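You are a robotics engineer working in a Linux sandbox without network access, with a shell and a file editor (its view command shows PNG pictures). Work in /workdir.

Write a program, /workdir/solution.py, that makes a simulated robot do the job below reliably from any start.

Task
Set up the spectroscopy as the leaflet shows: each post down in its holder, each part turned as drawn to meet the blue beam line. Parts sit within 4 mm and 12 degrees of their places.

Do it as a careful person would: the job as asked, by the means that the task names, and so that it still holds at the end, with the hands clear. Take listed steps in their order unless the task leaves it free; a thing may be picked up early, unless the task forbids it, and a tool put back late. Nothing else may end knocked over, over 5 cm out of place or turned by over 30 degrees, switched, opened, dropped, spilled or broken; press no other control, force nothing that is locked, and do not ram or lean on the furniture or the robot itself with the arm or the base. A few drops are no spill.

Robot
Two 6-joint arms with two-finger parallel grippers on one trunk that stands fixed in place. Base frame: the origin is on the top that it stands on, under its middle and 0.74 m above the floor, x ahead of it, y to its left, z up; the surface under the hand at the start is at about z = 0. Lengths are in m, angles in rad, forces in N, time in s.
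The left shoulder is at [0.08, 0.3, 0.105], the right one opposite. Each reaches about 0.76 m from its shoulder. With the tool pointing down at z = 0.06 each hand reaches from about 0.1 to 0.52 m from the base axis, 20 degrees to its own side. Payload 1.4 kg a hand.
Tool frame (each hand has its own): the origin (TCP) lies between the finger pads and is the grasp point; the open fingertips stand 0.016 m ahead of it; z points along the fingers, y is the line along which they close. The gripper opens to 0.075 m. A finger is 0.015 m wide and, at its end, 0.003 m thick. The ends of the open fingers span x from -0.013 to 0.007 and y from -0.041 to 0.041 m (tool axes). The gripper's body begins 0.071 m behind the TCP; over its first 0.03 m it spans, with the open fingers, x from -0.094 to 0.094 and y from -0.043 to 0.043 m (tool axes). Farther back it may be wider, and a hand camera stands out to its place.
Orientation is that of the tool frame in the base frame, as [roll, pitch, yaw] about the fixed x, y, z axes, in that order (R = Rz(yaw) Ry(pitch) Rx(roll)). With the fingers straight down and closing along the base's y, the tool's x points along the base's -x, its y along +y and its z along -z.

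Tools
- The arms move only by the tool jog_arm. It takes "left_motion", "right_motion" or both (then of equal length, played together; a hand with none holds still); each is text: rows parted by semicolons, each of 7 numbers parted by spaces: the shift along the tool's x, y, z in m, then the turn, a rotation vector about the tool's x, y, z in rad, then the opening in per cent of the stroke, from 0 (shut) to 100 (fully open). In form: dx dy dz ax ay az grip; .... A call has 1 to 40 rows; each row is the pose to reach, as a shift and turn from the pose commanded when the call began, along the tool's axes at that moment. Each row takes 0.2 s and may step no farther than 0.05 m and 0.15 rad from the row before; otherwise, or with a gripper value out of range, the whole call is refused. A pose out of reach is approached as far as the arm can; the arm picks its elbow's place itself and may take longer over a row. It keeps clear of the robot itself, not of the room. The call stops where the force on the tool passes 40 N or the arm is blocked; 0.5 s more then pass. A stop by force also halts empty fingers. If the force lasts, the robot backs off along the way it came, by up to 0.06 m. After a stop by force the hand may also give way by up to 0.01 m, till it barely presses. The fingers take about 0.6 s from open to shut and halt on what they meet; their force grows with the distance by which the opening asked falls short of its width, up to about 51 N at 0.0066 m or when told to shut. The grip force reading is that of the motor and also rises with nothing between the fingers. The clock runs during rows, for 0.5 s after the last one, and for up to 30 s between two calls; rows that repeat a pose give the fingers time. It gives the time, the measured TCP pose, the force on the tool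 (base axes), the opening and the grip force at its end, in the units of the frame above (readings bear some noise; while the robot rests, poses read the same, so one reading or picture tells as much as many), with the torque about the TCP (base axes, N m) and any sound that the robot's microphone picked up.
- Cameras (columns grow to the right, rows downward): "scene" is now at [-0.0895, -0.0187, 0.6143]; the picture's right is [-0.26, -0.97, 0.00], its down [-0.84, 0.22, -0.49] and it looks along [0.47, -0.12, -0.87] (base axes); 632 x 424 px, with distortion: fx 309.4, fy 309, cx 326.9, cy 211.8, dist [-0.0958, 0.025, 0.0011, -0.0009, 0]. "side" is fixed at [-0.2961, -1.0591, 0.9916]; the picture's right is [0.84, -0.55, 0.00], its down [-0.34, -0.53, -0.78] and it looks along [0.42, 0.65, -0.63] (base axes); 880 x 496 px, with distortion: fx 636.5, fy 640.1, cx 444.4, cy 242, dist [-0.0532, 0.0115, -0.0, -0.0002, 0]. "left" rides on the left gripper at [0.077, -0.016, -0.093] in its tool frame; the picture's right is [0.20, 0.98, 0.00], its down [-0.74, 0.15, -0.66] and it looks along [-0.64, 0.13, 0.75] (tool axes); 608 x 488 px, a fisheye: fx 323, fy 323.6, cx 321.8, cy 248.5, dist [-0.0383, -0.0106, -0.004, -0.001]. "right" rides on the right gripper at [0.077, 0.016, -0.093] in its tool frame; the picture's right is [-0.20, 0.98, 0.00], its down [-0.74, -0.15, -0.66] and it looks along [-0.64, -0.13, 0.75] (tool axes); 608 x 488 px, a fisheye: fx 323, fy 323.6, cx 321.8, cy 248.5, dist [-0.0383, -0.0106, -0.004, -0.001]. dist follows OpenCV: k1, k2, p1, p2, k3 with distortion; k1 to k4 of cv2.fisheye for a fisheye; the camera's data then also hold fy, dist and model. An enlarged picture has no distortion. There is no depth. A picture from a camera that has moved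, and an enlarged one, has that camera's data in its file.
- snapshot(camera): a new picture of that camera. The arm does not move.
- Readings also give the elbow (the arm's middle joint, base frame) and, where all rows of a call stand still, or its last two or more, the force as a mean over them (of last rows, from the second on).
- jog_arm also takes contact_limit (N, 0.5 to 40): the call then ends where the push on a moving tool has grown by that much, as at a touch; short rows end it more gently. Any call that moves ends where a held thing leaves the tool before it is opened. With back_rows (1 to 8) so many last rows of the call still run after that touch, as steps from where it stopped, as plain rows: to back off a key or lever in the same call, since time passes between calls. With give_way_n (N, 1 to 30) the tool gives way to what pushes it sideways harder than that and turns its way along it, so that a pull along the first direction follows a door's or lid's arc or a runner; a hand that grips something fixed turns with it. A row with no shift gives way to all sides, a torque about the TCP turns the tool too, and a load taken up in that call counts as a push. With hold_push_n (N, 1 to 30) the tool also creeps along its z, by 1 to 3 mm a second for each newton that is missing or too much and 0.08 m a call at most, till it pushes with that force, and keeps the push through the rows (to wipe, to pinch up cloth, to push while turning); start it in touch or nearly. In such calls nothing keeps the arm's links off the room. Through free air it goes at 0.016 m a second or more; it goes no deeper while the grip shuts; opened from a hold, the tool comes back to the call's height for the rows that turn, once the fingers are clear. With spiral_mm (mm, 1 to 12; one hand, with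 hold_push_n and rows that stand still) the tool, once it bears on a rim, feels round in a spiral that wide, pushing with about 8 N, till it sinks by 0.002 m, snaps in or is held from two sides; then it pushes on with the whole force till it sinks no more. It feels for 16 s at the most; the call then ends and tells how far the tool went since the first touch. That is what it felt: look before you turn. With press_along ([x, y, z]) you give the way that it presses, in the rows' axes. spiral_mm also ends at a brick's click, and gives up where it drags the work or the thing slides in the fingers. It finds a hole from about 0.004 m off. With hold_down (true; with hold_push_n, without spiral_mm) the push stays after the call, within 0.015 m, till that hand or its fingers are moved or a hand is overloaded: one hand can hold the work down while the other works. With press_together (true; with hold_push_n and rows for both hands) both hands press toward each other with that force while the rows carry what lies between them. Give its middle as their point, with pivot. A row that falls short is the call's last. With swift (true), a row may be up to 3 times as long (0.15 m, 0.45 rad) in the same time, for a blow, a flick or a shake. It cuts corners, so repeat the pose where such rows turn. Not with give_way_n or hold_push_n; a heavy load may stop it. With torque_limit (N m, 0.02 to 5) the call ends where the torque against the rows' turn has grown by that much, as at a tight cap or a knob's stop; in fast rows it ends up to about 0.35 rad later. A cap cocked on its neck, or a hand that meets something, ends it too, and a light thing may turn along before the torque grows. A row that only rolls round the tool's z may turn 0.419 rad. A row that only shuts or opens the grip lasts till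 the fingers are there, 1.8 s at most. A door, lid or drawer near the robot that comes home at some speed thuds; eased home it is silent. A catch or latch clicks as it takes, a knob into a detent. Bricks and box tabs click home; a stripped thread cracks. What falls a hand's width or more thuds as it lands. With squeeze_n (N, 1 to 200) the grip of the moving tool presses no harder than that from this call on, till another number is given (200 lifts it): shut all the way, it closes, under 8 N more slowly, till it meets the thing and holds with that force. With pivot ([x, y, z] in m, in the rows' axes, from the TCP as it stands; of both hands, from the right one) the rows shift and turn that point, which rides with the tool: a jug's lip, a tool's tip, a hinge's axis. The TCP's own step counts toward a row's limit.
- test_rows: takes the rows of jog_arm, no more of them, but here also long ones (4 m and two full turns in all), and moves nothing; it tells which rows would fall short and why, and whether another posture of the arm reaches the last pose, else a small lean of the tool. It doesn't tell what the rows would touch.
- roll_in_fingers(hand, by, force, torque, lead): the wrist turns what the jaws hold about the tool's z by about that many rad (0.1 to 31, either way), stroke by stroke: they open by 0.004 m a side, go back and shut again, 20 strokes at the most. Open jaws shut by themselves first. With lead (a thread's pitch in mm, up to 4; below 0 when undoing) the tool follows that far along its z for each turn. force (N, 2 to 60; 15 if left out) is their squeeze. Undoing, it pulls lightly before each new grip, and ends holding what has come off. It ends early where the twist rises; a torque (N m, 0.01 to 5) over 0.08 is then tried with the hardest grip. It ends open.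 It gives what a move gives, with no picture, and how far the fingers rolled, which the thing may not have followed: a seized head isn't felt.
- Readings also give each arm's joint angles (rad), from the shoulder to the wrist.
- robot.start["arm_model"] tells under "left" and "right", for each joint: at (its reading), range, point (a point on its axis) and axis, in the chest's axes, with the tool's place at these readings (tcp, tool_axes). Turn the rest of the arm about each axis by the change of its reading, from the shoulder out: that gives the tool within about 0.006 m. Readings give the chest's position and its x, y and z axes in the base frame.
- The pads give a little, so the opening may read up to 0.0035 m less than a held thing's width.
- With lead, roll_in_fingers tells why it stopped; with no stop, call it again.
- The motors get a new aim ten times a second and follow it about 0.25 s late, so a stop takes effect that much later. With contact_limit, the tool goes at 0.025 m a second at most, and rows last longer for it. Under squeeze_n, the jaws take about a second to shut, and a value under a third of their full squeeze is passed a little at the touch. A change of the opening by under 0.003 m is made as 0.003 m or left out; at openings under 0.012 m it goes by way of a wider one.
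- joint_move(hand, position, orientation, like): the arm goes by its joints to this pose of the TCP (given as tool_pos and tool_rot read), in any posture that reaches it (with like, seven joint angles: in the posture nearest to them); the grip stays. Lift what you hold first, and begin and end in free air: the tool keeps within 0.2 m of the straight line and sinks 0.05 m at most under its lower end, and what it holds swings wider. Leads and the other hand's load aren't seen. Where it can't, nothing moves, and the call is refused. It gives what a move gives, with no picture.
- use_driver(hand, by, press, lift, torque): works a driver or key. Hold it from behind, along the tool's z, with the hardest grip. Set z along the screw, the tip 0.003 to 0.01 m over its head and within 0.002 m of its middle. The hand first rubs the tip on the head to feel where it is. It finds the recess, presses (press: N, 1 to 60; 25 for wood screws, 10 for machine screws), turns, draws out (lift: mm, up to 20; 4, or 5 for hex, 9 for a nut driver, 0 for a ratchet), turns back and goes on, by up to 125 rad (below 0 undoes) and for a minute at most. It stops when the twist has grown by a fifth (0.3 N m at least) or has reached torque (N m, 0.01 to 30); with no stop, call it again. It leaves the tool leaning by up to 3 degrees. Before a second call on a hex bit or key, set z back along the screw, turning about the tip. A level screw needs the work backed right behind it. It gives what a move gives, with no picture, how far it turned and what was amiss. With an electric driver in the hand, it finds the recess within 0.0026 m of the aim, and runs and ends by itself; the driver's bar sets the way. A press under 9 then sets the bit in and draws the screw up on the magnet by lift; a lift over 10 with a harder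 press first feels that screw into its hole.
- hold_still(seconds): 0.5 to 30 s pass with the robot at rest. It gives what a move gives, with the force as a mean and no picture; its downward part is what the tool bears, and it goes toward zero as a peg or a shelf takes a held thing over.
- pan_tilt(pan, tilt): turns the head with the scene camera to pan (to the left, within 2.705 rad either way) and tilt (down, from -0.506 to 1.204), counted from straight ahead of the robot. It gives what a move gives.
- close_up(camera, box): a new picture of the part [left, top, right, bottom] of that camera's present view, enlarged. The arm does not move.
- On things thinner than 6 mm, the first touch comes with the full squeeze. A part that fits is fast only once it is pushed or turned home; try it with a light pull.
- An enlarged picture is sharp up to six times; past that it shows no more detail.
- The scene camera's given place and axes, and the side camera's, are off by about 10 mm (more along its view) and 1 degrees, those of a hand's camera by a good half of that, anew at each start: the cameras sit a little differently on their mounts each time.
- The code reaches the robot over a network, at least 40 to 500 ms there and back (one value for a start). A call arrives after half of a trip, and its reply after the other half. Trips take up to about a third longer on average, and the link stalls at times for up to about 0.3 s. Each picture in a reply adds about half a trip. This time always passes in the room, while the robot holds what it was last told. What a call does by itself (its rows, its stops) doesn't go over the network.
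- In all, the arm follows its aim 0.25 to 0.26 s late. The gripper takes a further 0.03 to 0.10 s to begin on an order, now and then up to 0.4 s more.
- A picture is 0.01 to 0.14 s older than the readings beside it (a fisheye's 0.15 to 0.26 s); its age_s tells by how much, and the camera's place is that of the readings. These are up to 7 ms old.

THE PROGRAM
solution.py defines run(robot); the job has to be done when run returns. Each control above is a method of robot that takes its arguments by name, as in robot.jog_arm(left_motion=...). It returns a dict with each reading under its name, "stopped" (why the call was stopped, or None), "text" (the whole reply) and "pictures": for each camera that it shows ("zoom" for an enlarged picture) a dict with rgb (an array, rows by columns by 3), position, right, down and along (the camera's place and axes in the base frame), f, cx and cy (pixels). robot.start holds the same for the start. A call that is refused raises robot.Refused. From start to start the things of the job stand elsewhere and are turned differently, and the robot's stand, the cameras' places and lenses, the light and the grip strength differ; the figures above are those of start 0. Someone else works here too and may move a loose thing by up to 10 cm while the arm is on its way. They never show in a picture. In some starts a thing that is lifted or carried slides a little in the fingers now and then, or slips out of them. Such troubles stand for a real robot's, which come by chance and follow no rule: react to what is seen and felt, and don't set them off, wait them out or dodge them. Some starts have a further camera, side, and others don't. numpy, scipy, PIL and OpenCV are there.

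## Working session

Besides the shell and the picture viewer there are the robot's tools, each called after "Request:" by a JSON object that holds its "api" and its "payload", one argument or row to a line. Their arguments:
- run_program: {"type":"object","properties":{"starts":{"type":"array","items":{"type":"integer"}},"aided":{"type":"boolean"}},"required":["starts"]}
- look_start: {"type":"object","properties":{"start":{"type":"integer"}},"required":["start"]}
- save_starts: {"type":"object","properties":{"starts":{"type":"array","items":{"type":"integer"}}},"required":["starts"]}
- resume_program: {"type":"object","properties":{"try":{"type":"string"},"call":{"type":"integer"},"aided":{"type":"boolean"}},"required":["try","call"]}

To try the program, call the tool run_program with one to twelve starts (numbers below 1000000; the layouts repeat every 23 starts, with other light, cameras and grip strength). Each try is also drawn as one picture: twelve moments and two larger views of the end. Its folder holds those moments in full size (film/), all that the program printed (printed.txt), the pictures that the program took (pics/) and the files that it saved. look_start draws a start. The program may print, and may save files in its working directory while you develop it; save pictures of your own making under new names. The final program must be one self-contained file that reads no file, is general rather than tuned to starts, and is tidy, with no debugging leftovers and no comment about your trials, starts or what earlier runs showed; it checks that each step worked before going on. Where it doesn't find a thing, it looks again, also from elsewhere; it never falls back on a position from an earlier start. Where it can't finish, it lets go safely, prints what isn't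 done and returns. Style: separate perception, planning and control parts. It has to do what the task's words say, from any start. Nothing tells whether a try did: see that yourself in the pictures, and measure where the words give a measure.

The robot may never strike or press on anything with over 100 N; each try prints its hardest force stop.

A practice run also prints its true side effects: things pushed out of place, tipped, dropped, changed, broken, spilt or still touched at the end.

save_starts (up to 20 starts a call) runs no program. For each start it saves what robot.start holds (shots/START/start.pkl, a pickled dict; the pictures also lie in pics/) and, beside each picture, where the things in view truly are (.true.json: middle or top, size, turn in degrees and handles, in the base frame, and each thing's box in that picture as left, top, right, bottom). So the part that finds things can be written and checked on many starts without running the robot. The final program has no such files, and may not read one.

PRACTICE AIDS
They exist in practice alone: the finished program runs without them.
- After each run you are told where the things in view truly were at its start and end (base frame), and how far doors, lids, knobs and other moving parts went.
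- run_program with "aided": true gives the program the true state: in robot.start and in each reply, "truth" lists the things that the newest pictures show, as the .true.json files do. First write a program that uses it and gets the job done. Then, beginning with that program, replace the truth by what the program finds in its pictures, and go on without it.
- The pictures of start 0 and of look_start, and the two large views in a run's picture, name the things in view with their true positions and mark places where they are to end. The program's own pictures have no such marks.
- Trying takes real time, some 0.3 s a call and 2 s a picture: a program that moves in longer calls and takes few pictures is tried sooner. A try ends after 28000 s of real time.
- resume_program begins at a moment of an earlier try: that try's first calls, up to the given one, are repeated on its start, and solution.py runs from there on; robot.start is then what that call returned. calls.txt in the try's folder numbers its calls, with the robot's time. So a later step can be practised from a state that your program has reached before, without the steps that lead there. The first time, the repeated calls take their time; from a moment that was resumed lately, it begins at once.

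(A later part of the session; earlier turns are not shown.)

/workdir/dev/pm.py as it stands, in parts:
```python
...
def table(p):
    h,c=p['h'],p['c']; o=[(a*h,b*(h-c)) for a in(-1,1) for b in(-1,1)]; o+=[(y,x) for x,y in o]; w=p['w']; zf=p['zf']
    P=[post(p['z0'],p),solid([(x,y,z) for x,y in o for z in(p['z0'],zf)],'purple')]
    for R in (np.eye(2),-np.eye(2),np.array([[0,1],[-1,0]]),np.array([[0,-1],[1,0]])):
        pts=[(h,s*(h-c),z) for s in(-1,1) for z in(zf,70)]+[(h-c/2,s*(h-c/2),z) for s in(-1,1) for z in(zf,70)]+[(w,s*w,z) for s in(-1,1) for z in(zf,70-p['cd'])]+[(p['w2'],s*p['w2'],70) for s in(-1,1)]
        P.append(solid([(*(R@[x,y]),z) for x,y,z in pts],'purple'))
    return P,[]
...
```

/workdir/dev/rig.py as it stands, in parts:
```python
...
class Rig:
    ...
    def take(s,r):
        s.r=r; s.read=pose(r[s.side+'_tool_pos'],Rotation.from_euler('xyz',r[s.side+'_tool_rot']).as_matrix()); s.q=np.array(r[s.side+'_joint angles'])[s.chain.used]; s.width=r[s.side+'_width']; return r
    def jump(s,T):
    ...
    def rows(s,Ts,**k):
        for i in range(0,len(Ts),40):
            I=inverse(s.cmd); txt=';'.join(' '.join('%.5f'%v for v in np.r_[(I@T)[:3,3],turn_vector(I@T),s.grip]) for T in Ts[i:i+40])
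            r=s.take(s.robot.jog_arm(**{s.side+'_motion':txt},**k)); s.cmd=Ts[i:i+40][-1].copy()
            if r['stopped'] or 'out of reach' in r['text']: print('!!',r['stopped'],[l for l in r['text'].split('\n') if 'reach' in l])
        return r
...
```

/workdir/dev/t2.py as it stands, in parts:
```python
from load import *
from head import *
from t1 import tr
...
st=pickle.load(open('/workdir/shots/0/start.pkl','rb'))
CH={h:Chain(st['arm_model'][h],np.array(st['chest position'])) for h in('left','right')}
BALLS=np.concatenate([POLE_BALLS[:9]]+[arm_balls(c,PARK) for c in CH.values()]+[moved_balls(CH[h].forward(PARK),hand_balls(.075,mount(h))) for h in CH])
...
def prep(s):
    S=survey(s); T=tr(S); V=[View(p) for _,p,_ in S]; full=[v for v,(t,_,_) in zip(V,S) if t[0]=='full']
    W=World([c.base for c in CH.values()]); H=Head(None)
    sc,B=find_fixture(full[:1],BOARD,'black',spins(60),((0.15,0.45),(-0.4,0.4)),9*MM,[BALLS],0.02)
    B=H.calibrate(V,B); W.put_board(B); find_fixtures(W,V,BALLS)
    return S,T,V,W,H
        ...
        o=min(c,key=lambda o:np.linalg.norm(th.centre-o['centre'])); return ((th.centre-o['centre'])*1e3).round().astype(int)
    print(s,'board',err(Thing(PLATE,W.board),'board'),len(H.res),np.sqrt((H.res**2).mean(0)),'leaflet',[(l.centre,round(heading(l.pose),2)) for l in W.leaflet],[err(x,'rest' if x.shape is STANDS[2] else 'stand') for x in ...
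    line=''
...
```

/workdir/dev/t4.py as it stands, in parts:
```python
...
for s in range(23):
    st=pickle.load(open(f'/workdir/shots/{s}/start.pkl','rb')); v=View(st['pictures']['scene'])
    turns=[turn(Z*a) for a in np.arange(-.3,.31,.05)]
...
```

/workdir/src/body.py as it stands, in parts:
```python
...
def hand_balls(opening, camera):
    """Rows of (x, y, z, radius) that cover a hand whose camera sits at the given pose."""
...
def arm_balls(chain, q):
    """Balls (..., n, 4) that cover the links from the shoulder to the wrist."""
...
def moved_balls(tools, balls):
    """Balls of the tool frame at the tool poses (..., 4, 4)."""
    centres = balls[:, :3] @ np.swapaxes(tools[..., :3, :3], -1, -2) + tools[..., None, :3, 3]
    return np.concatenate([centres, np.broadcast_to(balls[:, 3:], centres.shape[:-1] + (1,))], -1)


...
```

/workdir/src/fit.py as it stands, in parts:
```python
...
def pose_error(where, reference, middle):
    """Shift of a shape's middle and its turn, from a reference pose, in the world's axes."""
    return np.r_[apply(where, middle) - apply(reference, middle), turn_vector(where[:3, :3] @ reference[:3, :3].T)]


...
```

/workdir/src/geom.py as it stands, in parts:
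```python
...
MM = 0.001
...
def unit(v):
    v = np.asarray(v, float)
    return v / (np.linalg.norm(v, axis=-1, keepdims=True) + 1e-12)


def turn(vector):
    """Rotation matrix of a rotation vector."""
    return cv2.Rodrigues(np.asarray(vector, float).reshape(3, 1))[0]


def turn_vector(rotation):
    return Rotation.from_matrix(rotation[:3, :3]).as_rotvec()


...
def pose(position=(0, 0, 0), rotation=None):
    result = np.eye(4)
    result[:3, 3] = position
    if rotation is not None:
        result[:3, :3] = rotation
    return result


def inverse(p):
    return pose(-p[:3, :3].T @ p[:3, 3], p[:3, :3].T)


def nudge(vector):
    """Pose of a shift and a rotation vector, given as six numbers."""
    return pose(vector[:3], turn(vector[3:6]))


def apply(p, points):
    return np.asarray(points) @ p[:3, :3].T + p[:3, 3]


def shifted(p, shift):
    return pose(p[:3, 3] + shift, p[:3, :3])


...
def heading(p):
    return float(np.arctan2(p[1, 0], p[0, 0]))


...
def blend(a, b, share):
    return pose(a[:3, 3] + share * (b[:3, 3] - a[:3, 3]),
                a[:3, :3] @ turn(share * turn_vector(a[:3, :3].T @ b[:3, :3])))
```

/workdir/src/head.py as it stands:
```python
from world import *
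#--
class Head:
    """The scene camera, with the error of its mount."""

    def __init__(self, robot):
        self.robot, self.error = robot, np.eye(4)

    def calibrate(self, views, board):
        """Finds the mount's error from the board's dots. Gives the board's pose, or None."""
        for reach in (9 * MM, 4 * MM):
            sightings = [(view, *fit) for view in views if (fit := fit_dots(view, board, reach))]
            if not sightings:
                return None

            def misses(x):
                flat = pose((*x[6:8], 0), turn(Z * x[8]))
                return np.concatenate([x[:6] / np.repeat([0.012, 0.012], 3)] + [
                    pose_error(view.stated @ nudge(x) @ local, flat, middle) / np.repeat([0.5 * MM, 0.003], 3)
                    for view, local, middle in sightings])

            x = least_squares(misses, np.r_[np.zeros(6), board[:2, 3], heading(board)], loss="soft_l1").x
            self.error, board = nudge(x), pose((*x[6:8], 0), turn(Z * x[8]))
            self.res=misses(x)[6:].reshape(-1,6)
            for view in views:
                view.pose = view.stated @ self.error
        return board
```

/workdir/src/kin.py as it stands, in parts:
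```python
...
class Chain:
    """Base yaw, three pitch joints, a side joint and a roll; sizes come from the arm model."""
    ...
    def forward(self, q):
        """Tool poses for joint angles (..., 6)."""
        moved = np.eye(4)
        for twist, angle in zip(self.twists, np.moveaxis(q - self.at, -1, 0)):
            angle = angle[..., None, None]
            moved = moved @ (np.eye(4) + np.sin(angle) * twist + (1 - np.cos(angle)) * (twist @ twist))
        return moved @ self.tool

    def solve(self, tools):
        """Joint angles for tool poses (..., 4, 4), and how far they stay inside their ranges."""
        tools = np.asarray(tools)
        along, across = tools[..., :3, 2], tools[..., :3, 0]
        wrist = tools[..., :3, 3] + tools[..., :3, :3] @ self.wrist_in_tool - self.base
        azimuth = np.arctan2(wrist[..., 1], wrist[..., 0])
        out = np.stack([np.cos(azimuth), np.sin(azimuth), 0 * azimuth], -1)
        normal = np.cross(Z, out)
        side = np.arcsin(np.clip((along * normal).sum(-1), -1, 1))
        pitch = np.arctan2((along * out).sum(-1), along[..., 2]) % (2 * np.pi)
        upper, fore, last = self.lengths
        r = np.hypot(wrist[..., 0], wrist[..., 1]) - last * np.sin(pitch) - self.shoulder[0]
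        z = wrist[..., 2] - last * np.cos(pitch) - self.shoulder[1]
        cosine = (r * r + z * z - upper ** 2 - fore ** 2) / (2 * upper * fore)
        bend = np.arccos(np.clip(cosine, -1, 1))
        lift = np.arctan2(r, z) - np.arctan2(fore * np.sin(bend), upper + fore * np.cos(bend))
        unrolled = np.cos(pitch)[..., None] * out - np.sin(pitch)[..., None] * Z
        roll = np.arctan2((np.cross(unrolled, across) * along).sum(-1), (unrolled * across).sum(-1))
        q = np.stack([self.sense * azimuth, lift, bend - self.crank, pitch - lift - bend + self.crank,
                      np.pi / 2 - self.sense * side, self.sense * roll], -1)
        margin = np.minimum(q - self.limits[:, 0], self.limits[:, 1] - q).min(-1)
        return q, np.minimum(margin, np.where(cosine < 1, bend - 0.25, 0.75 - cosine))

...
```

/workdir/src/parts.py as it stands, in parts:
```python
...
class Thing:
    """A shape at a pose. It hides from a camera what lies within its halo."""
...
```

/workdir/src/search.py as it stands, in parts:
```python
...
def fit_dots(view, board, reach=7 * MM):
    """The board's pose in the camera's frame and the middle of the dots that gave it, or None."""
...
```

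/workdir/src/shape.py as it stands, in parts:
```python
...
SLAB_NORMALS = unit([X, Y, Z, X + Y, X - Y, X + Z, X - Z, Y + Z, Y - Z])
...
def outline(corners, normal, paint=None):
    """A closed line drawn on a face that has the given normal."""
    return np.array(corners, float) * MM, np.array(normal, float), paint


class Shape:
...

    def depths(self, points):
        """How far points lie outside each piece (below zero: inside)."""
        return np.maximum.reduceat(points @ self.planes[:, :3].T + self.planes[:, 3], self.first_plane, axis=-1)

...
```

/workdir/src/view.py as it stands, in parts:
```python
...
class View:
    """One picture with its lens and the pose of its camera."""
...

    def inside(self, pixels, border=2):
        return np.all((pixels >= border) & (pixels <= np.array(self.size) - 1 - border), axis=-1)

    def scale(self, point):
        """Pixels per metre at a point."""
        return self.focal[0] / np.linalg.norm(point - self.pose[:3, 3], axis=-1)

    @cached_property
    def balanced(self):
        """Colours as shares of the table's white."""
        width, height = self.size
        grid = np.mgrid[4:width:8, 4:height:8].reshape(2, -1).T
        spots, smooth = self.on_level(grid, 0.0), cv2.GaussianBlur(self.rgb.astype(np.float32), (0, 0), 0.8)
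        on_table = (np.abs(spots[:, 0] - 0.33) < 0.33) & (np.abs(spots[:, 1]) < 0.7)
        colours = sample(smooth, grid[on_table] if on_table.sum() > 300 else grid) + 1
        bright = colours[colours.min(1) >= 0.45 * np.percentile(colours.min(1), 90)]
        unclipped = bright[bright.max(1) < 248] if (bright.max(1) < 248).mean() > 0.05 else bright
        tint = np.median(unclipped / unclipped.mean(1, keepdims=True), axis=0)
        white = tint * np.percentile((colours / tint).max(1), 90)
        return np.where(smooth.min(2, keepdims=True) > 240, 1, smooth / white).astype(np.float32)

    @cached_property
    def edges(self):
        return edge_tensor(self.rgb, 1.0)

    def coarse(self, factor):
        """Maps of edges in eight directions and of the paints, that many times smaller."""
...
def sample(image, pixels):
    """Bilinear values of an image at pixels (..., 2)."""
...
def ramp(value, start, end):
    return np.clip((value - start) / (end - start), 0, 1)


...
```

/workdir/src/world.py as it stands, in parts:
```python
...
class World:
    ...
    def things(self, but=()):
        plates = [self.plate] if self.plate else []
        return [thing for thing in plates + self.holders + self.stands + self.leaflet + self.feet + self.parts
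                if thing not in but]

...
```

View /workdir/pics/a.png

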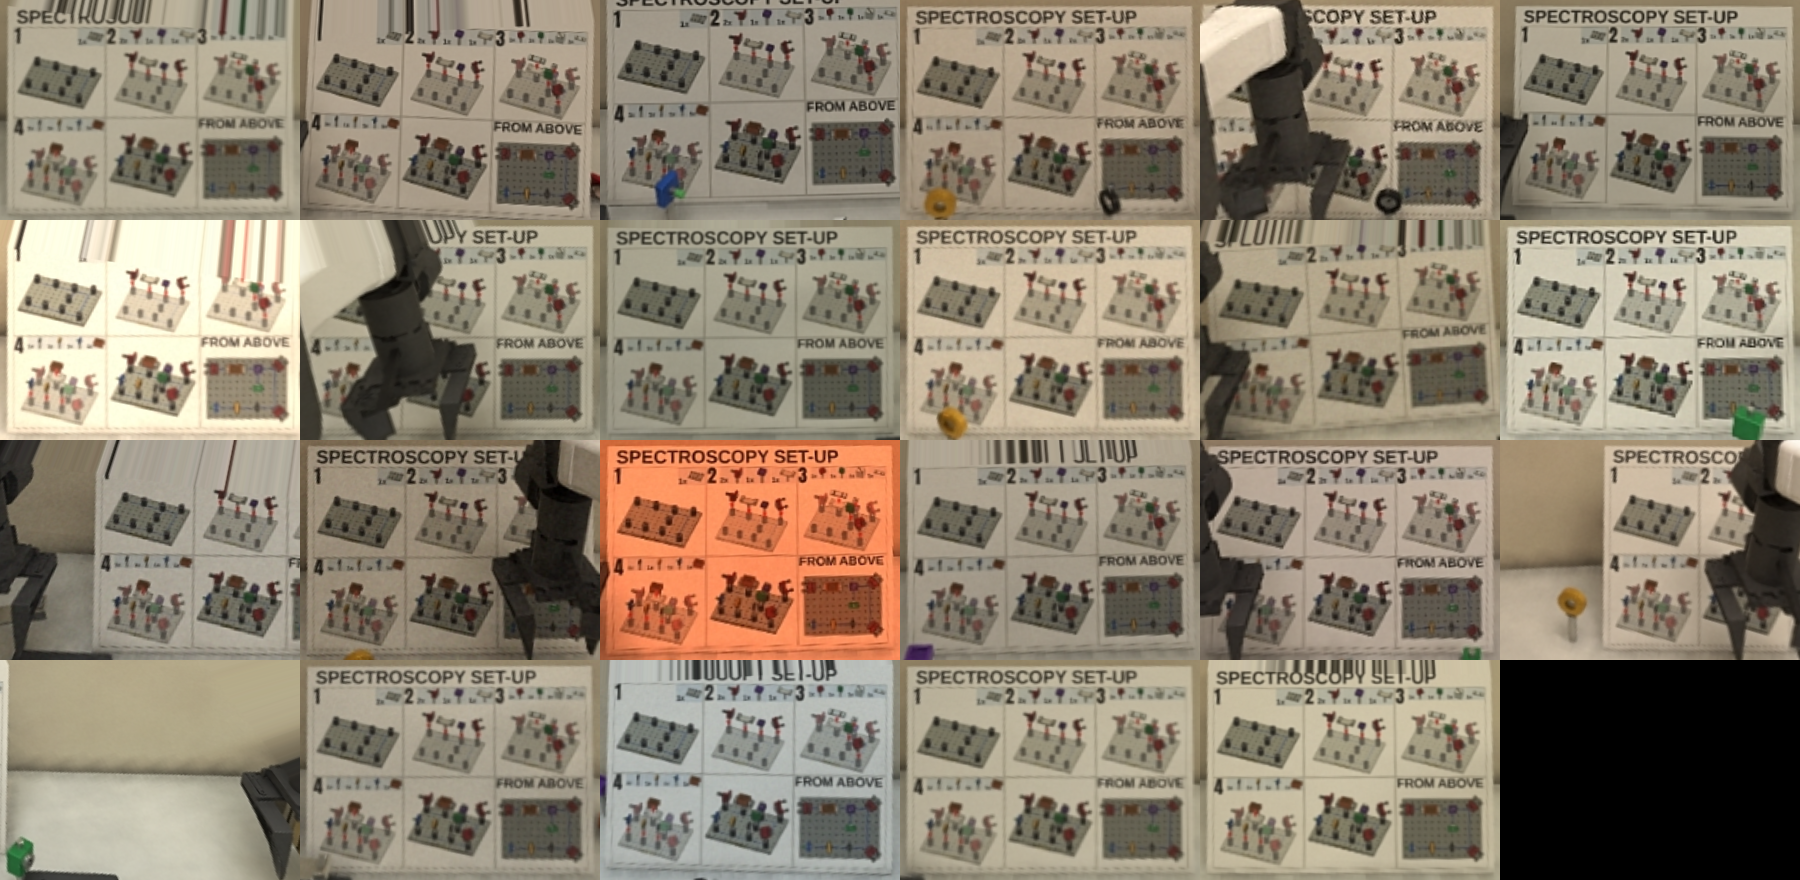

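```bash
cd /workdir; cat > src/calib.py <<'E'
from world import *
#--
# ======================================================================
# Perception, part 5: calibrating the cameras and the arms on the board's dots
# ======================================================================

# Corners of a finger's outline as its camera sees it, in mm, y counted from the pad.
FINGER_OUTLINE = np.array([(6.5, 22.8, -48.5), (6.7, 7.45, -12.4), (6.7, 2.5, 14.8), (5.9, 0, 14.8), (-6, -0.3, 13.3),
                           (-45.4, 1.9, -30.9)]) * MM


def calibrate_head(views, board):
    """Gives the error of the scene camera's mount and the board's pose, or None."""
    for reach in (9 * MM, 4 * MM):
        sightings = [(view, *fit) for view in views if (fit := fit_dots(view, board, reach))]
        if not sightings:
            return None

        def misses(x):
            flat = pose((*x[6:8], 0), turn(Z * x[8]))
            return np.concatenate([x[:6] / 0.012] + [
                pose_error(view.stated @ nudge(x) @ local, flat, middle) / np.repeat([0.5 * MM, 0.003], 3)
                for view, local, middle in sightings])

        x = least_squares(misses, np.r_[np.zeros(6), board[:2, 3], heading(board)], loss="soft_l1").x
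        board = pose((*x[6:8], 0), turn(Z * x[8]))
        for view in views:
            view.pose = view.stated @ nudge(x)
    return nudge(x), board


def camera_from_fingers(views, opening, stated):
    """The pose of a hand's camera in the frame of its fingers, from their dark outline."""
    picture = np.percentile([view.rgb.mean(2) for view in views], 75, axis=0).astype(np.float32)
    picture = cv2.GaussianBlur(np.log(picture + 15), (0, 0), 0.8)
    lines = [np.linspace(a, b, 2 * count + 1)[1::2]
             for a, b, count in zip(FINGER_OUTLINE, FINGER_OUTLINE[1:], (16, 12, 3, 3, 24))]
    ahead = np.concatenate([line + 0.01 * (line[-1] - line[0]) for line in lines])
    both = np.array([np.concatenate([(points + Y * opening / 2) * (1, sign, 1) for sign in SIGNS])
                     for points in (np.concatenate(lines), ahead)])

    def outline_at(x):
        pixels = views[0].pixels(apply(inverse(stated @ nudge(x)), both))
        return pixels[0], unit(pixels[1] - pixels[0])[:, ::-1] * (1, -1) * np.repeat([1, -1], len(ahead))[:, None]

    def contrast(x):
        pixels, outward = outline_at(x)
        return np.tanh(3 * (sample(picture, pixels + 4 * outward) - sample(picture, pixels - 4 * outward))).sum()

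    x = max((np.r_[shift * MM, 0, 0, 0] for shift in np.mgrid[-12:13:2, -12:13:2, -21:22:3].reshape(3, -1).T),
            key=contrast)
    for reach in (8, 6, 4, 3, 2, 2):
        pixels, outward = outline_at(x)
        steps = np.arange(-reach - 1, reach + 1.1, 0.5)
        profile = sample(picture, pixels[:, None] + steps[:, None] * outward[:, None])
        rise = np.maximum(profile[:, 2:] - profile[:, :-2], 0)
        offset = rise ** 3 @ steps[1:-1] / ((rise ** 3).sum(1) + 1e-9)
        weight = 2 * ramp(rise.max(1), 0, 0.15) / np.hypot(1, 3 * offset / reach)
        x = least_squares(lambda v: np.r_[weight * (((outline_at(v)[0] - pixels) * outward).sum(1) - offset),
                                          v / 0.006], x, x_scale=0.01).x
    return stated @ nudge(x)


class ArmModel:
    """Where the fingers and the camera of an arm truly are, given its joint readings.

    Its errors are a pose of the foot, joint offsets, a pose of the tool and the joints' play."""

    SPREADS = np.r_[[0.008] * 3, [0.015] * 3, [0.03] * 6, [1.2 * MM] * 3, [0.006] * 3, [0.0015] * 6]
    USUAL = np.r_[np.zeros(18), 0.003, 0, 0, 0, 0.0015, 0.0015]

    def __init__(self, chain, sign):
        self.chain, self.errors, self.sightings = chain, self.USUAL, []
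        axes = np.array([(0.203 * sign, 0.979, 0), (-0.7386, 0.1535 * sign, -0.6565), (-0.6428, 0.1332 * sign, 0.7544)])
        self.camera = pose(np.array([77.4, -16.2 * sign, -93.6]) * MM, Rotation.from_matrix(axes.T).as_matrix())

    def tool(self, q, slip=0.0, errors=None):
        x = self.errors if errors is None else errors
        return nudge(x[:6]) @ self.chain.forward(q + x[6:12] - x[18:] * slip) @ nudge(x[12:18])

    def solve(self, tools, slip=0.0):
        """Joint readings at which the fingers are at these poses, and their margin to the limits."""
        x = self.errors
        return self.chain.solve(inverse(nudge(x[:6])) @ tools @ inverse(nudge(x[12:18])), x[6:12] - x[18:] * slip)

    def learn(self, q, slip, camera, point):
        """Takes in the camera's true pose, as found from dots round a point."""
        self.sightings.append((q, slip, camera, apply(inverse(camera), point)))
        q, slip, cameras, points = (np.array(column) for column in zip(*self.sightings[-60:]))
        spread = 0.5 * MM + 0.002 * np.linalg.norm(points, axis=1, keepdims=True)

        def misses(x):
            model = self.tool(q, slip, x) @ self.camera
            shift = ((model - cameras)[:, :3, :3] @ points[..., None])[..., 0] + (model - cameras)[:, :3, 3]
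            twist = np.cross(cameras[:, :3, :3], model[:, :3, :3], axis=1).sum(2) / 2
            return np.r_[(x - self.USUAL) / self.SPREADS, np.c_[shift / spread, twist / (2 * spread)].ravel()]

        self.errors = least_squares(misses, self.errors, x_scale=self.SPREADS, loss="soft_l1", f_scale=2.5,
                                    max_nfev=10).x
E
rm src/head.py
python3 - <<'E'
s=open('src/kin.py').read()
s=s.replace("def solve(self, tools):","def solve(self, tools, offsets=0.0):")
s=s.replace("self.sense * roll], -1)\n","self.sense * roll], -1) - offsets\n")
open('src/kin.py','w').write(s)
s=open('dev/t2.py').read()
s=s.replace("from head import *","from calib import *").replace("; H=Head(None)","").replace("B=H.calibrate(V,B);","H,B=calibrate_head(V,B);").replace("len(H.res),np.sqrt((H.res**2).mean(0)),","")
open('dev/t2.py','w').write(s)
E
cat > src/arm.py <<'E'
from calib import *
#--
# ======================================================================
# Control: one arm
# ======================================================================

class Trouble(Exception):
    """A step did not go as planned."""


def slipped(slip, step):
    """State of the joints' friction (-1 to 1) after they turned by step."""
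    way = np.sign(step)
    return way + (slip - way) * np.exp(-np.abs(step) / 0.003)


class Arm:
    """Moves an arm by joint angles, and commands ahead by what friction makes each joint trail."""

    def __init__(self, robot, side):
        self.robot, self.side = robot, side
        self.chain = Chain(robot.start["arm_model"][side], np.array(robot.start["chest position"]))
        self.model = ArmModel(self.chain, 1 if side == "left" else -1)
        self.trail = np.array([4.5, 11, 7, 8, 7, 7]) * 1e-3
        self.slip, self.opening = np.zeros(6), STROKE
        self.correction = np.eye(4)
        self.held, self.hold = None, None
        self.read(robot.start)
        self.aim = self.q

    def read(self, reply):
        self.q = np.array(reply[self.side + "_joint angles"])[self.chain.used]
        self.width, self.force = reply[self.side + "_width"], np.array(reply[self.side + "_force"])
        return reply

    @property
    def tool(self):
        """True pose of the fingers."""
        return self.correction @ self.model.tool(self.q, self.slip)

    def solve(self, tools):
        return self.model.solve(inverse(self.correction) @ tools)

    def balls(self):
        hand = moved_balls(self.tool, hand_balls(self.width, self.model.camera))
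        return np.r_[arm_balls(self.chain, self.q), hand[hand[:, 3] > 0]]

    def look(self):
        """A new picture from the hand, and the fingers that stand in it."""
        view = View(self.read(self.robot.snapshot(camera=self.side))["pictures"][self.side])
        view.pose = self.tool @ self.model.camera
        return view

    def fingers(self):
        return [Thing(FINGERS[sign], self.tool @ pose(Y * sign * self.width / 2), halo=1.2 * MM) for sign in SIGNS]

    def follow(self, path, pressing=False, **options):
        """Runs through joint angles. Unless pressing, the next move counts from where this one got to."""
        for first in range(0, len(path), 40):
            origin = inverse(self.chain.forward(self.aim + self.trail * self.slip))
            start, start_slip, rows = self.aim, self.slip, []
            for q in path[first:first + 40]:
                self.slip, self.aim = slipped(self.slip, q - self.aim), q
                row = origin @ self.chain.forward(q + self.trail * self.slip)
                rows.append(" ".join(f"{v:.5f}" for v in (*row[:3, 3], *turn_vector(row), 100 * self.opening / STROKE)))
            reply = self.read(self.robot.jog_arm(**{self.side + "_motion": ";".join(rows)}, **options))
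            cut_short = bool(reply["stopped"]) or "out of reach" in reply["text"]
            trace('move', self, start, start_slip, path[first:first + 40], pressing, reply)
            if cut_short or not pressing:
                small = np.abs(np.subtract(path[first:first + 40], start)).max(0) < 0.015
                self.slip, self.aim = np.where(small, slipped(start_slip, self.q - start), self.slip), self.q
            if cut_short:
                return False
        return True

    def paced(self, corners, pace):
        """Rows along straight lines through joint angles, easing in and out; pace 1 is the fastest."""
        corners = np.r_[[self.aim], corners]
        fine = np.concatenate([np.linspace(a, b, 10, endpoint=False) for a, b in zip(corners, corners[1:])]
                              + [corners[-1:]])
        tools = self.chain.forward(fine)
        effort = np.max([np.linalg.norm(np.diff(tools[:, :3, 3], axis=0), axis=1) / 0.034,
                         np.linalg.norm(np.diff(tools[:, :3, :3], axis=0), axis=(1, 2)) / (0.105 * np.sqrt(2)),
                         np.abs(np.diff(fine, axis=0)).max(1) / 0.105], axis=0) / pace
        length = np.r_[0, np.cumsum(effort + 1e-9)]
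        steps = np.r_[0.5, np.ones(max(int(np.ceil(length[-1] - 1.25)), 0)), 0.5, 0.25]
        marks = np.cumsum(steps) * length[-1] / steps.sum()
        return np.transpose([np.interp(marks, length, angles) for angles in fine.T])

    def travel(self, corners, pace=1.0, **options):
        return self.follow(self.paced(corners, pace), **options)

    def straight(self, target, pace=0.3, **options):
        """Moves the fingers on a straight line, allowing for the play of the joints."""
        start = self.correction @ self.model.tool(self.aim, self.slip)
        line = inverse(self.correction) @ np.array([blend(start, target, share) for share in np.linspace(0, 1, 7)[1:]])
        corners, margins = self.model.solve(line, self.slip)
        corners = self.model.solve(line, slipped(self.slip, corners - self.aim))[0]
        if margins.min() < -0.02 or np.abs(np.diff(np.r_[[self.aim], corners], axis=0)).max() > 1.0:
            raise Trouble("the arm can't follow the line")
        return self.travel(corners, pace, **options)

    def settle(self, target, point, tolerance=0.5 * MM, tries=4):
        """Corrects the fingers' pose till a point that rides with them is where it should be."""
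        for _ in range(tries):
            error = pose_error(self.tool, target, point)
            if np.linalg.norm(error[:3]) < tolerance and np.linalg.norm(error[3:]) < 25 * tolerance:
                break
            self.straight(target)

    def grip(self, opening, pressing=False, **options):
        self.opening = float(np.clip(opening, 0, STROKE))
        self.follow([self.aim] * 2, pressing, **options)
E
cat >> src/geom.py <<'E'
E
python3 - <<'E'
s=open('/workdir/src/geom.py').read()
s=s.replace("#--\n","def trace(*a,**k): HOOK[0](*a,**k)\nHOOK=[lambda *a,**k:None]\n#--\n")
open('/workdir/src/geom.py','w').write(s)
E
cat > src/space.py <<'E'
from arm import *
#--
# ======================================================================
# Planning, part 1: free space and paths
# ======================================================================

PARK = np.array([0, -0.8, 1.25, 1.1, 1.57, -1.3])
ROOMY = 25 * MM


class Space:
    """What one arm has to keep clear of."""

    def __init__(self, world, arm, other_balls, ignored=(), floor=0.0):
        self.arm, self.floor = arm, floor
        self.things = world.things(but=[*ignored, arm.held])
        self.own_foot = min(world.feet, key=lambda foot: np.linalg.norm(foot.pose[:3, 3] - arm.chain.base))
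        self.others = np.r_[POLE_BALLS, other_balls]
        places = np.array([thing.centre for thing in world.parts + world.stands] + [(0.52, 0, 0)])
        self.low = np.array([-0.45, min(-0.52, places[:, 1].min() - 0.19)])
        self.high = np.array([max(0.66, places[:, 0].max() + 0.07), max(0.52, places[:, 1].max() + 0.19)])

    def room(self, balls, own_foot=True):
        """Clearance, up to ROOMY, of each set of balls (sets, balls, 4)."""
        centres, radii = balls[..., :3].reshape(-1, 3), balls[..., 3].ravel()
        room = np.minimum(centres[:, :2] - self.low, self.high - centres[:, :2]).min(1) + ROOMY / 2
        room = np.minimum(np.minimum(room, centres[:, 2] + TABLE_GRACE) - radii, ROOMY)
        squares, low, high = (centres ** 2).sum(1), centres.min(0) - radii.max(), centres.max(0) + radii.max()
        for thing in self.things:
            centre, reach = thing.centre, thing.shape.radius + ROOMY
            if np.all((centre + reach > low) & (centre - reach < high)) and (own_foot or thing is not self.own_foot):
                near = np.flatnonzero(squares - 2 * centres @ centre + centre @ centre < (reach + radii) ** 2)
                distances = thing.shape.distances(apply(inverse(thing.pose), centres[near]))
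                room[near] = np.minimum(room[near], distances - radii[near])
        room, large = room.reshape(balls.shape[:2]).min(1), balls[:, balls[0, :, 3] > 10 * MM]
        return np.minimum(room, ball_gaps(large, self.others))

    def clearance(self, q, opening, load=None):
        """Clearance of the arm at the joint angles (n, 6), with a load given as points in the tool frame."""
        balls = hand_balls(opening, self.arm.model.camera)
        if load is not None:
            balls = np.r_[balls, np.c_[load, np.full(len(load), 1.5 * MM)]]
        hand = moved_balls(self.arm.correction @ self.arm.model.tool(q), balls)
        links = arm_balls(self.arm.chain, q)
        above = (hand[..., 2] - hand[..., 3]).min(1) - self.floor + TABLE_GRACE
        folded = ball_gaps(hand[:, balls[:, 3] > 10 * MM], links[:, :6]) + 10 * MM
        return np.min([self.room(hand), self.room(links, own_foot=False), above, folded], axis=0)

    def raised(self, q, height):
        """Joint angles with the arm swung up at the shoulder."""
        reach = np.linalg.norm((self.arm.chain.forward(q)[:3, 3] - self.arm.chain.base)[:2])
        return q - np.eye(6)[1] * height / max(reach, 0.25)

    def hoisted(self, q, height):
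        """Joint angles with the wrist higher, the hand leaning no more than it has to."""
        chain = self.arm.chain
        return np.clip(chain.solve(shifted(chain.forward(q), Z * height))[0], chain.limits[:, 0] + 0.06,
                       chain.limits[:, 1] - 0.06)

    def route(self, goal):
        """Corners of a free path from where the arm is to the given joint angles."""
        arm, random = self.arm, np.random.default_rng(0)
        start, limits = arm.aim, arm.chain.limits
        load = None if arm.held is None else apply(arm.hold, arm.held.shape.hull_points)
        opening = max(arm.opening, arm.width)
        ends = self.clearance(np.array([start, goal]), opening, load)
        choices = [[]] + [[lift(start, a), lift(goal, b)] for lift in (self.raised, self.hoisted) for a, b in
                          ((0, 0.05), (0.05, 0), (0.05, 0.05), (0.04, 0.12), (0.12, 0.04), (0.12, 0.12), (0.2, 0.2))]
        choices.sort(key=lambda vias: np.abs(np.diff([start, *vias, goal], axis=0)).max(1).sum())
        for k in range(120):
            middle = ((start + goal) / 2 if k % 2 else PARK) + random.normal(size=6) * 0.35
            lifts = [random.choice([self.raised, self.hoisted])(q, random.uniform(0.02, 0.2)) for q in (start, goal)]
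            choices.append([lifts[0], np.clip(middle, limits[:, 0] + 0.1, limits[:, 1] - 0.1), lifts[1]])
        best, best_lack = None, np.inf
        for number, vias in enumerate(choices):
            corners = np.array([start, *vias, goal])
            path = np.concatenate([np.linspace(a, b, int(np.abs(b - a).max() / 0.04) + 4)
                                   for a, b in zip(corners, corners[1:])])
            tools = arm.model.tool(path)
            if arm.model.solve(tools)[1].min() < min(0.04, *arm.model.solve(tools[[0, -1]])[1]) - 0.005:
                continue
            away = [np.linalg.norm(tools[:, :3, 3] - end[:3, 3], axis=1) for end in tools[[0, -1]]]
            wanted = np.min([end - MM + 0.15 * far for end, far in zip(ends, away)] + [away[0] * 0 + 18 * MM], axis=0)
            lack = (wanted - self.clearance(path, opening, load)).max()
            if lack < best_lack:
                best, best_lack = corners[1:], lack
            if best_lack <= (0 if number < 15 else 4 * MM):
                break
        if best_lack > 10 * MM:
            raise Trouble("no free path")
        return best

    def viewpoints(self, target, distances, count, random, blockers=()):
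        """Joint angles, far apart, from which the hand's camera sees a point of the table."""
        arm, size = self.arm, 6000
        chain, offset = arm.chain, target - arm.chain.base
        q = random.uniform((-0.8, -0.7, 0.5, 1.9, 0.95, -1.9), (0.8, 1.1, 2.4, 3.4, 2.2, 1.9), (size, 6))
        q[:, 0] += chain.sense * np.arctan2(offset[1], max(offset[0], 0.1))
        q[:, 3] -= q[:, 1] + q[:, 2]
        cameras = arm.model.tool(q) @ arm.model.camera
        sight = target - cameras[:, :3, 3]
        distance, local = np.linalg.norm(sight, axis=1), (unit(sight)[:, None] @ cameras[:, :3, :3])[:, 0]
        cost = (np.linalg.norm(local - (0, -0.2, 0.98), axis=1) * 2 + unit(sight)[:, 2]
                + 8 * np.abs(distance - np.clip(distance, *distances)))
        cost[np.minimum(q - chain.limits[:, 0], chain.limits[:, 1] - q).min(1) < 0.1] = np.inf
        order = np.argsort(cost)[:600]
        order = order[self.clearance(q[order], STROKE) > 20 * MM][:60]
        chosen = list(order[:1])
        while 0 < len(chosen) < min(count, len(order)):
            apart = np.linalg.norm((q[order, None] - q[chosen]) * (2, 1.5, 1.5, 1.5, 1.5, 0.5), axis=2).min(1)
            chosen.append(order[np.argmax(apart - cost[order])])
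        return list(q[chosen])


TABLE_GRACE = 3 * MM


def ball_gaps(balls, others):
    """Least gap between each set of balls (sets, n, 4) and other balls, one set of them or one for each."""
    if not balls.shape[1]:
        return np.full(len(balls), ROOMY)
    apart = balls[:, :, None, :3] - others[..., None, :, :3]
    return (np.linalg.norm(apart, axis=-1) - balls[:, :, None, 3] - others[..., None, :, 3]).min((1, 2))
E
python3 - <<'E'
s=open('/workdir/src/shape.py').read()
s=s.replace('''    def depths(self''','''    @cached_property
    def hull_points(self):
        """Points about 7 mm apart all over the shape, its outermost corners among them."""
        points = np.r_[self.corners[np.argmax(self.corners @ np.r_[SLAB_NORMALS, -SLAB_NORMALS].T, axis=0)], self.skin]
        kept = list(range(18))
        nearest = np.linalg.norm(points[:, None] - points[kept], axis=2).min(1)
        while nearest.max() > 7 * MM:
            kept.append(nearest.argmax())
            nearest = np.minimum(nearest, np.linalg.norm(points - points[kept[-1]], axis=1))
        return points[kept]

    def depths(self''')
open('/workdir/src/shape.py','w').write(s)
E
cat > dev/t5.py <<'E'
from load import *
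from space import *
import time
out,T0,model=pickle.load(open('/workdir/runs/008_start11/z.pkl','rb'))
print({(n,o.get('hand')) for n,p,o in out}); print({k:len(v.shape.hull_points) for k,v in KINDS.items()})
for h,sg in(('left',1),('right',-1)):
    V=[View(p) for n,p,o in out if o.get('hand')==h and p.get('dist') is not None and n!='finger']
    m=ArmModel(None,sg); t=time.time(); c=camera_from_fingers(V[:6],0.075,m.camera); c2=camera_from_fingers(V[6:12],0.075,m.camera); print(h,len(V),(c-m.camera)[:3,3]*1e3,(c2-m.camera)[:3,3]*1e3,np.degrees(turn_vector(inverse(c)@m.camera)),time.time()-t)
E
export OMP_NUM_THREADS=1 OPENBLAS_NUM_THREADS=1; cd dev; python3 t5.py
```

```text
Traceback (most recent call last):
  File "/workdir/dev/t5.py", line 5, in <module>
    print({(n,o.get('hand')) for n,p,o in out}); print({k:len(v.shape.hull_points) for k,v in KINDS.items()})
              ^^^^^
AttributeError: 'NoneType' object has no attribute 'get'
```

```bash
export OMP_NUM_THREADS=1 OPENBLAS_NUM_THREADS=1; cd /workdir/dev; sed -i "s/^print({(n/out=[(n,p,o or {}) for n,p,o in out]\nprint({(n/" t5.py; python3 t5.py
```

```text
{('scene', None), ('finger', 'right'), ('left', None), ('part', 'left'), ('right', None), ('finger', 'left'), ('part', 'right')}
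{'mirror': 126, 'cradle': 113, 'cube table': 68, 'detector': 92, 'iris': 61, 'waveplate': 70, 'collimator': 75, 'cube': 38, 'cell': 73, 'jacket': 90}Traceback (most recent call last):
  File "/workdir/dev/t5.py", line 9, in <module>
    m=ArmModel(None,sg); t=time.time(); c=camera_from_fingers(V[:6],0.075,m.camera); c2=camera_from_fingers(V[6:12],0.075,m.camera); print(h,len(V),(c-m.camera)[:3,3]*1e3,(c2-m.camera)[:3,3]*1e3,np.degrees(turn_vector(inverse(c)@m.camera)),time.time()-t)
                                          ~~~~~~~~~~~~~~~~~~~^^^^^^^^^^^^^^^^^^^^^^
  File "/workdir/src/calib.py", line 34, in camera_from_fingers
    picture = np.percentile([view.rgb.mean(2) for view in views], 75, axis=0).astype(np.float32)
              ~~~~~~~~~~~~~^^^^^^^^^^^^^^^^^^^^^^^^^^^^^^^^^^^^^^^^^^^^^^^^^^
    return _quantile_unchecked(
        a, q, axis, out, overwrite_input, method, keepdims, weights)
    return _ureduce(a,
                    func=_quantile_ureduce_func,
    ...<5 lines>...
                    overwrite_input=overwrite_input,
                    method=method)
    r = func(a, **kwargs)
    result = _quantile(arr,
                       quantiles=q,
    ...<2 lines>...
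                       out=out,
                       weights=wgt)
    slices_having_nans = np.isnan(arr[-1, ...])
                                  ~~~^^^^^^^^^
IndexError: index -1 is out of bounds for axis 0 with size 0
```

```bash
export OMP_NUM_THREADS=1 OPENBLAS_NUM_THREADS=1; cd /workdir/dev; sed -i "s/if o.get('hand')==h and p.get('dist') is not None and n!='finger'/if n==h/" t5.py; python3 t5.py 2>&1 | tail -5
```

```text
{('scene', None), ('part', 'left'), ('finger', 'left'), ('part', 'right'), ('right', None), ('finger', 'right'), ('left', None)}
{'mirror': 126, 'cradle': 113, 'cube table': 68, 'detector': 92, 'iris': 61, 'waveplate': 70, 'collimator': 75, 'cube': 38, 'cell': 73, 'jacket': 90}
left 10 [-0.01  1.69  5.37] [0.02 1.51 5.54] [ 0.23 -0.22  0.52] 0.6530370712280273
right 10 [ 1.84 -0.04 -3.37] [ 1.88 -0.04 -3.41] [ 0.4  -0.18  0.48] 0.5986537933349609
```

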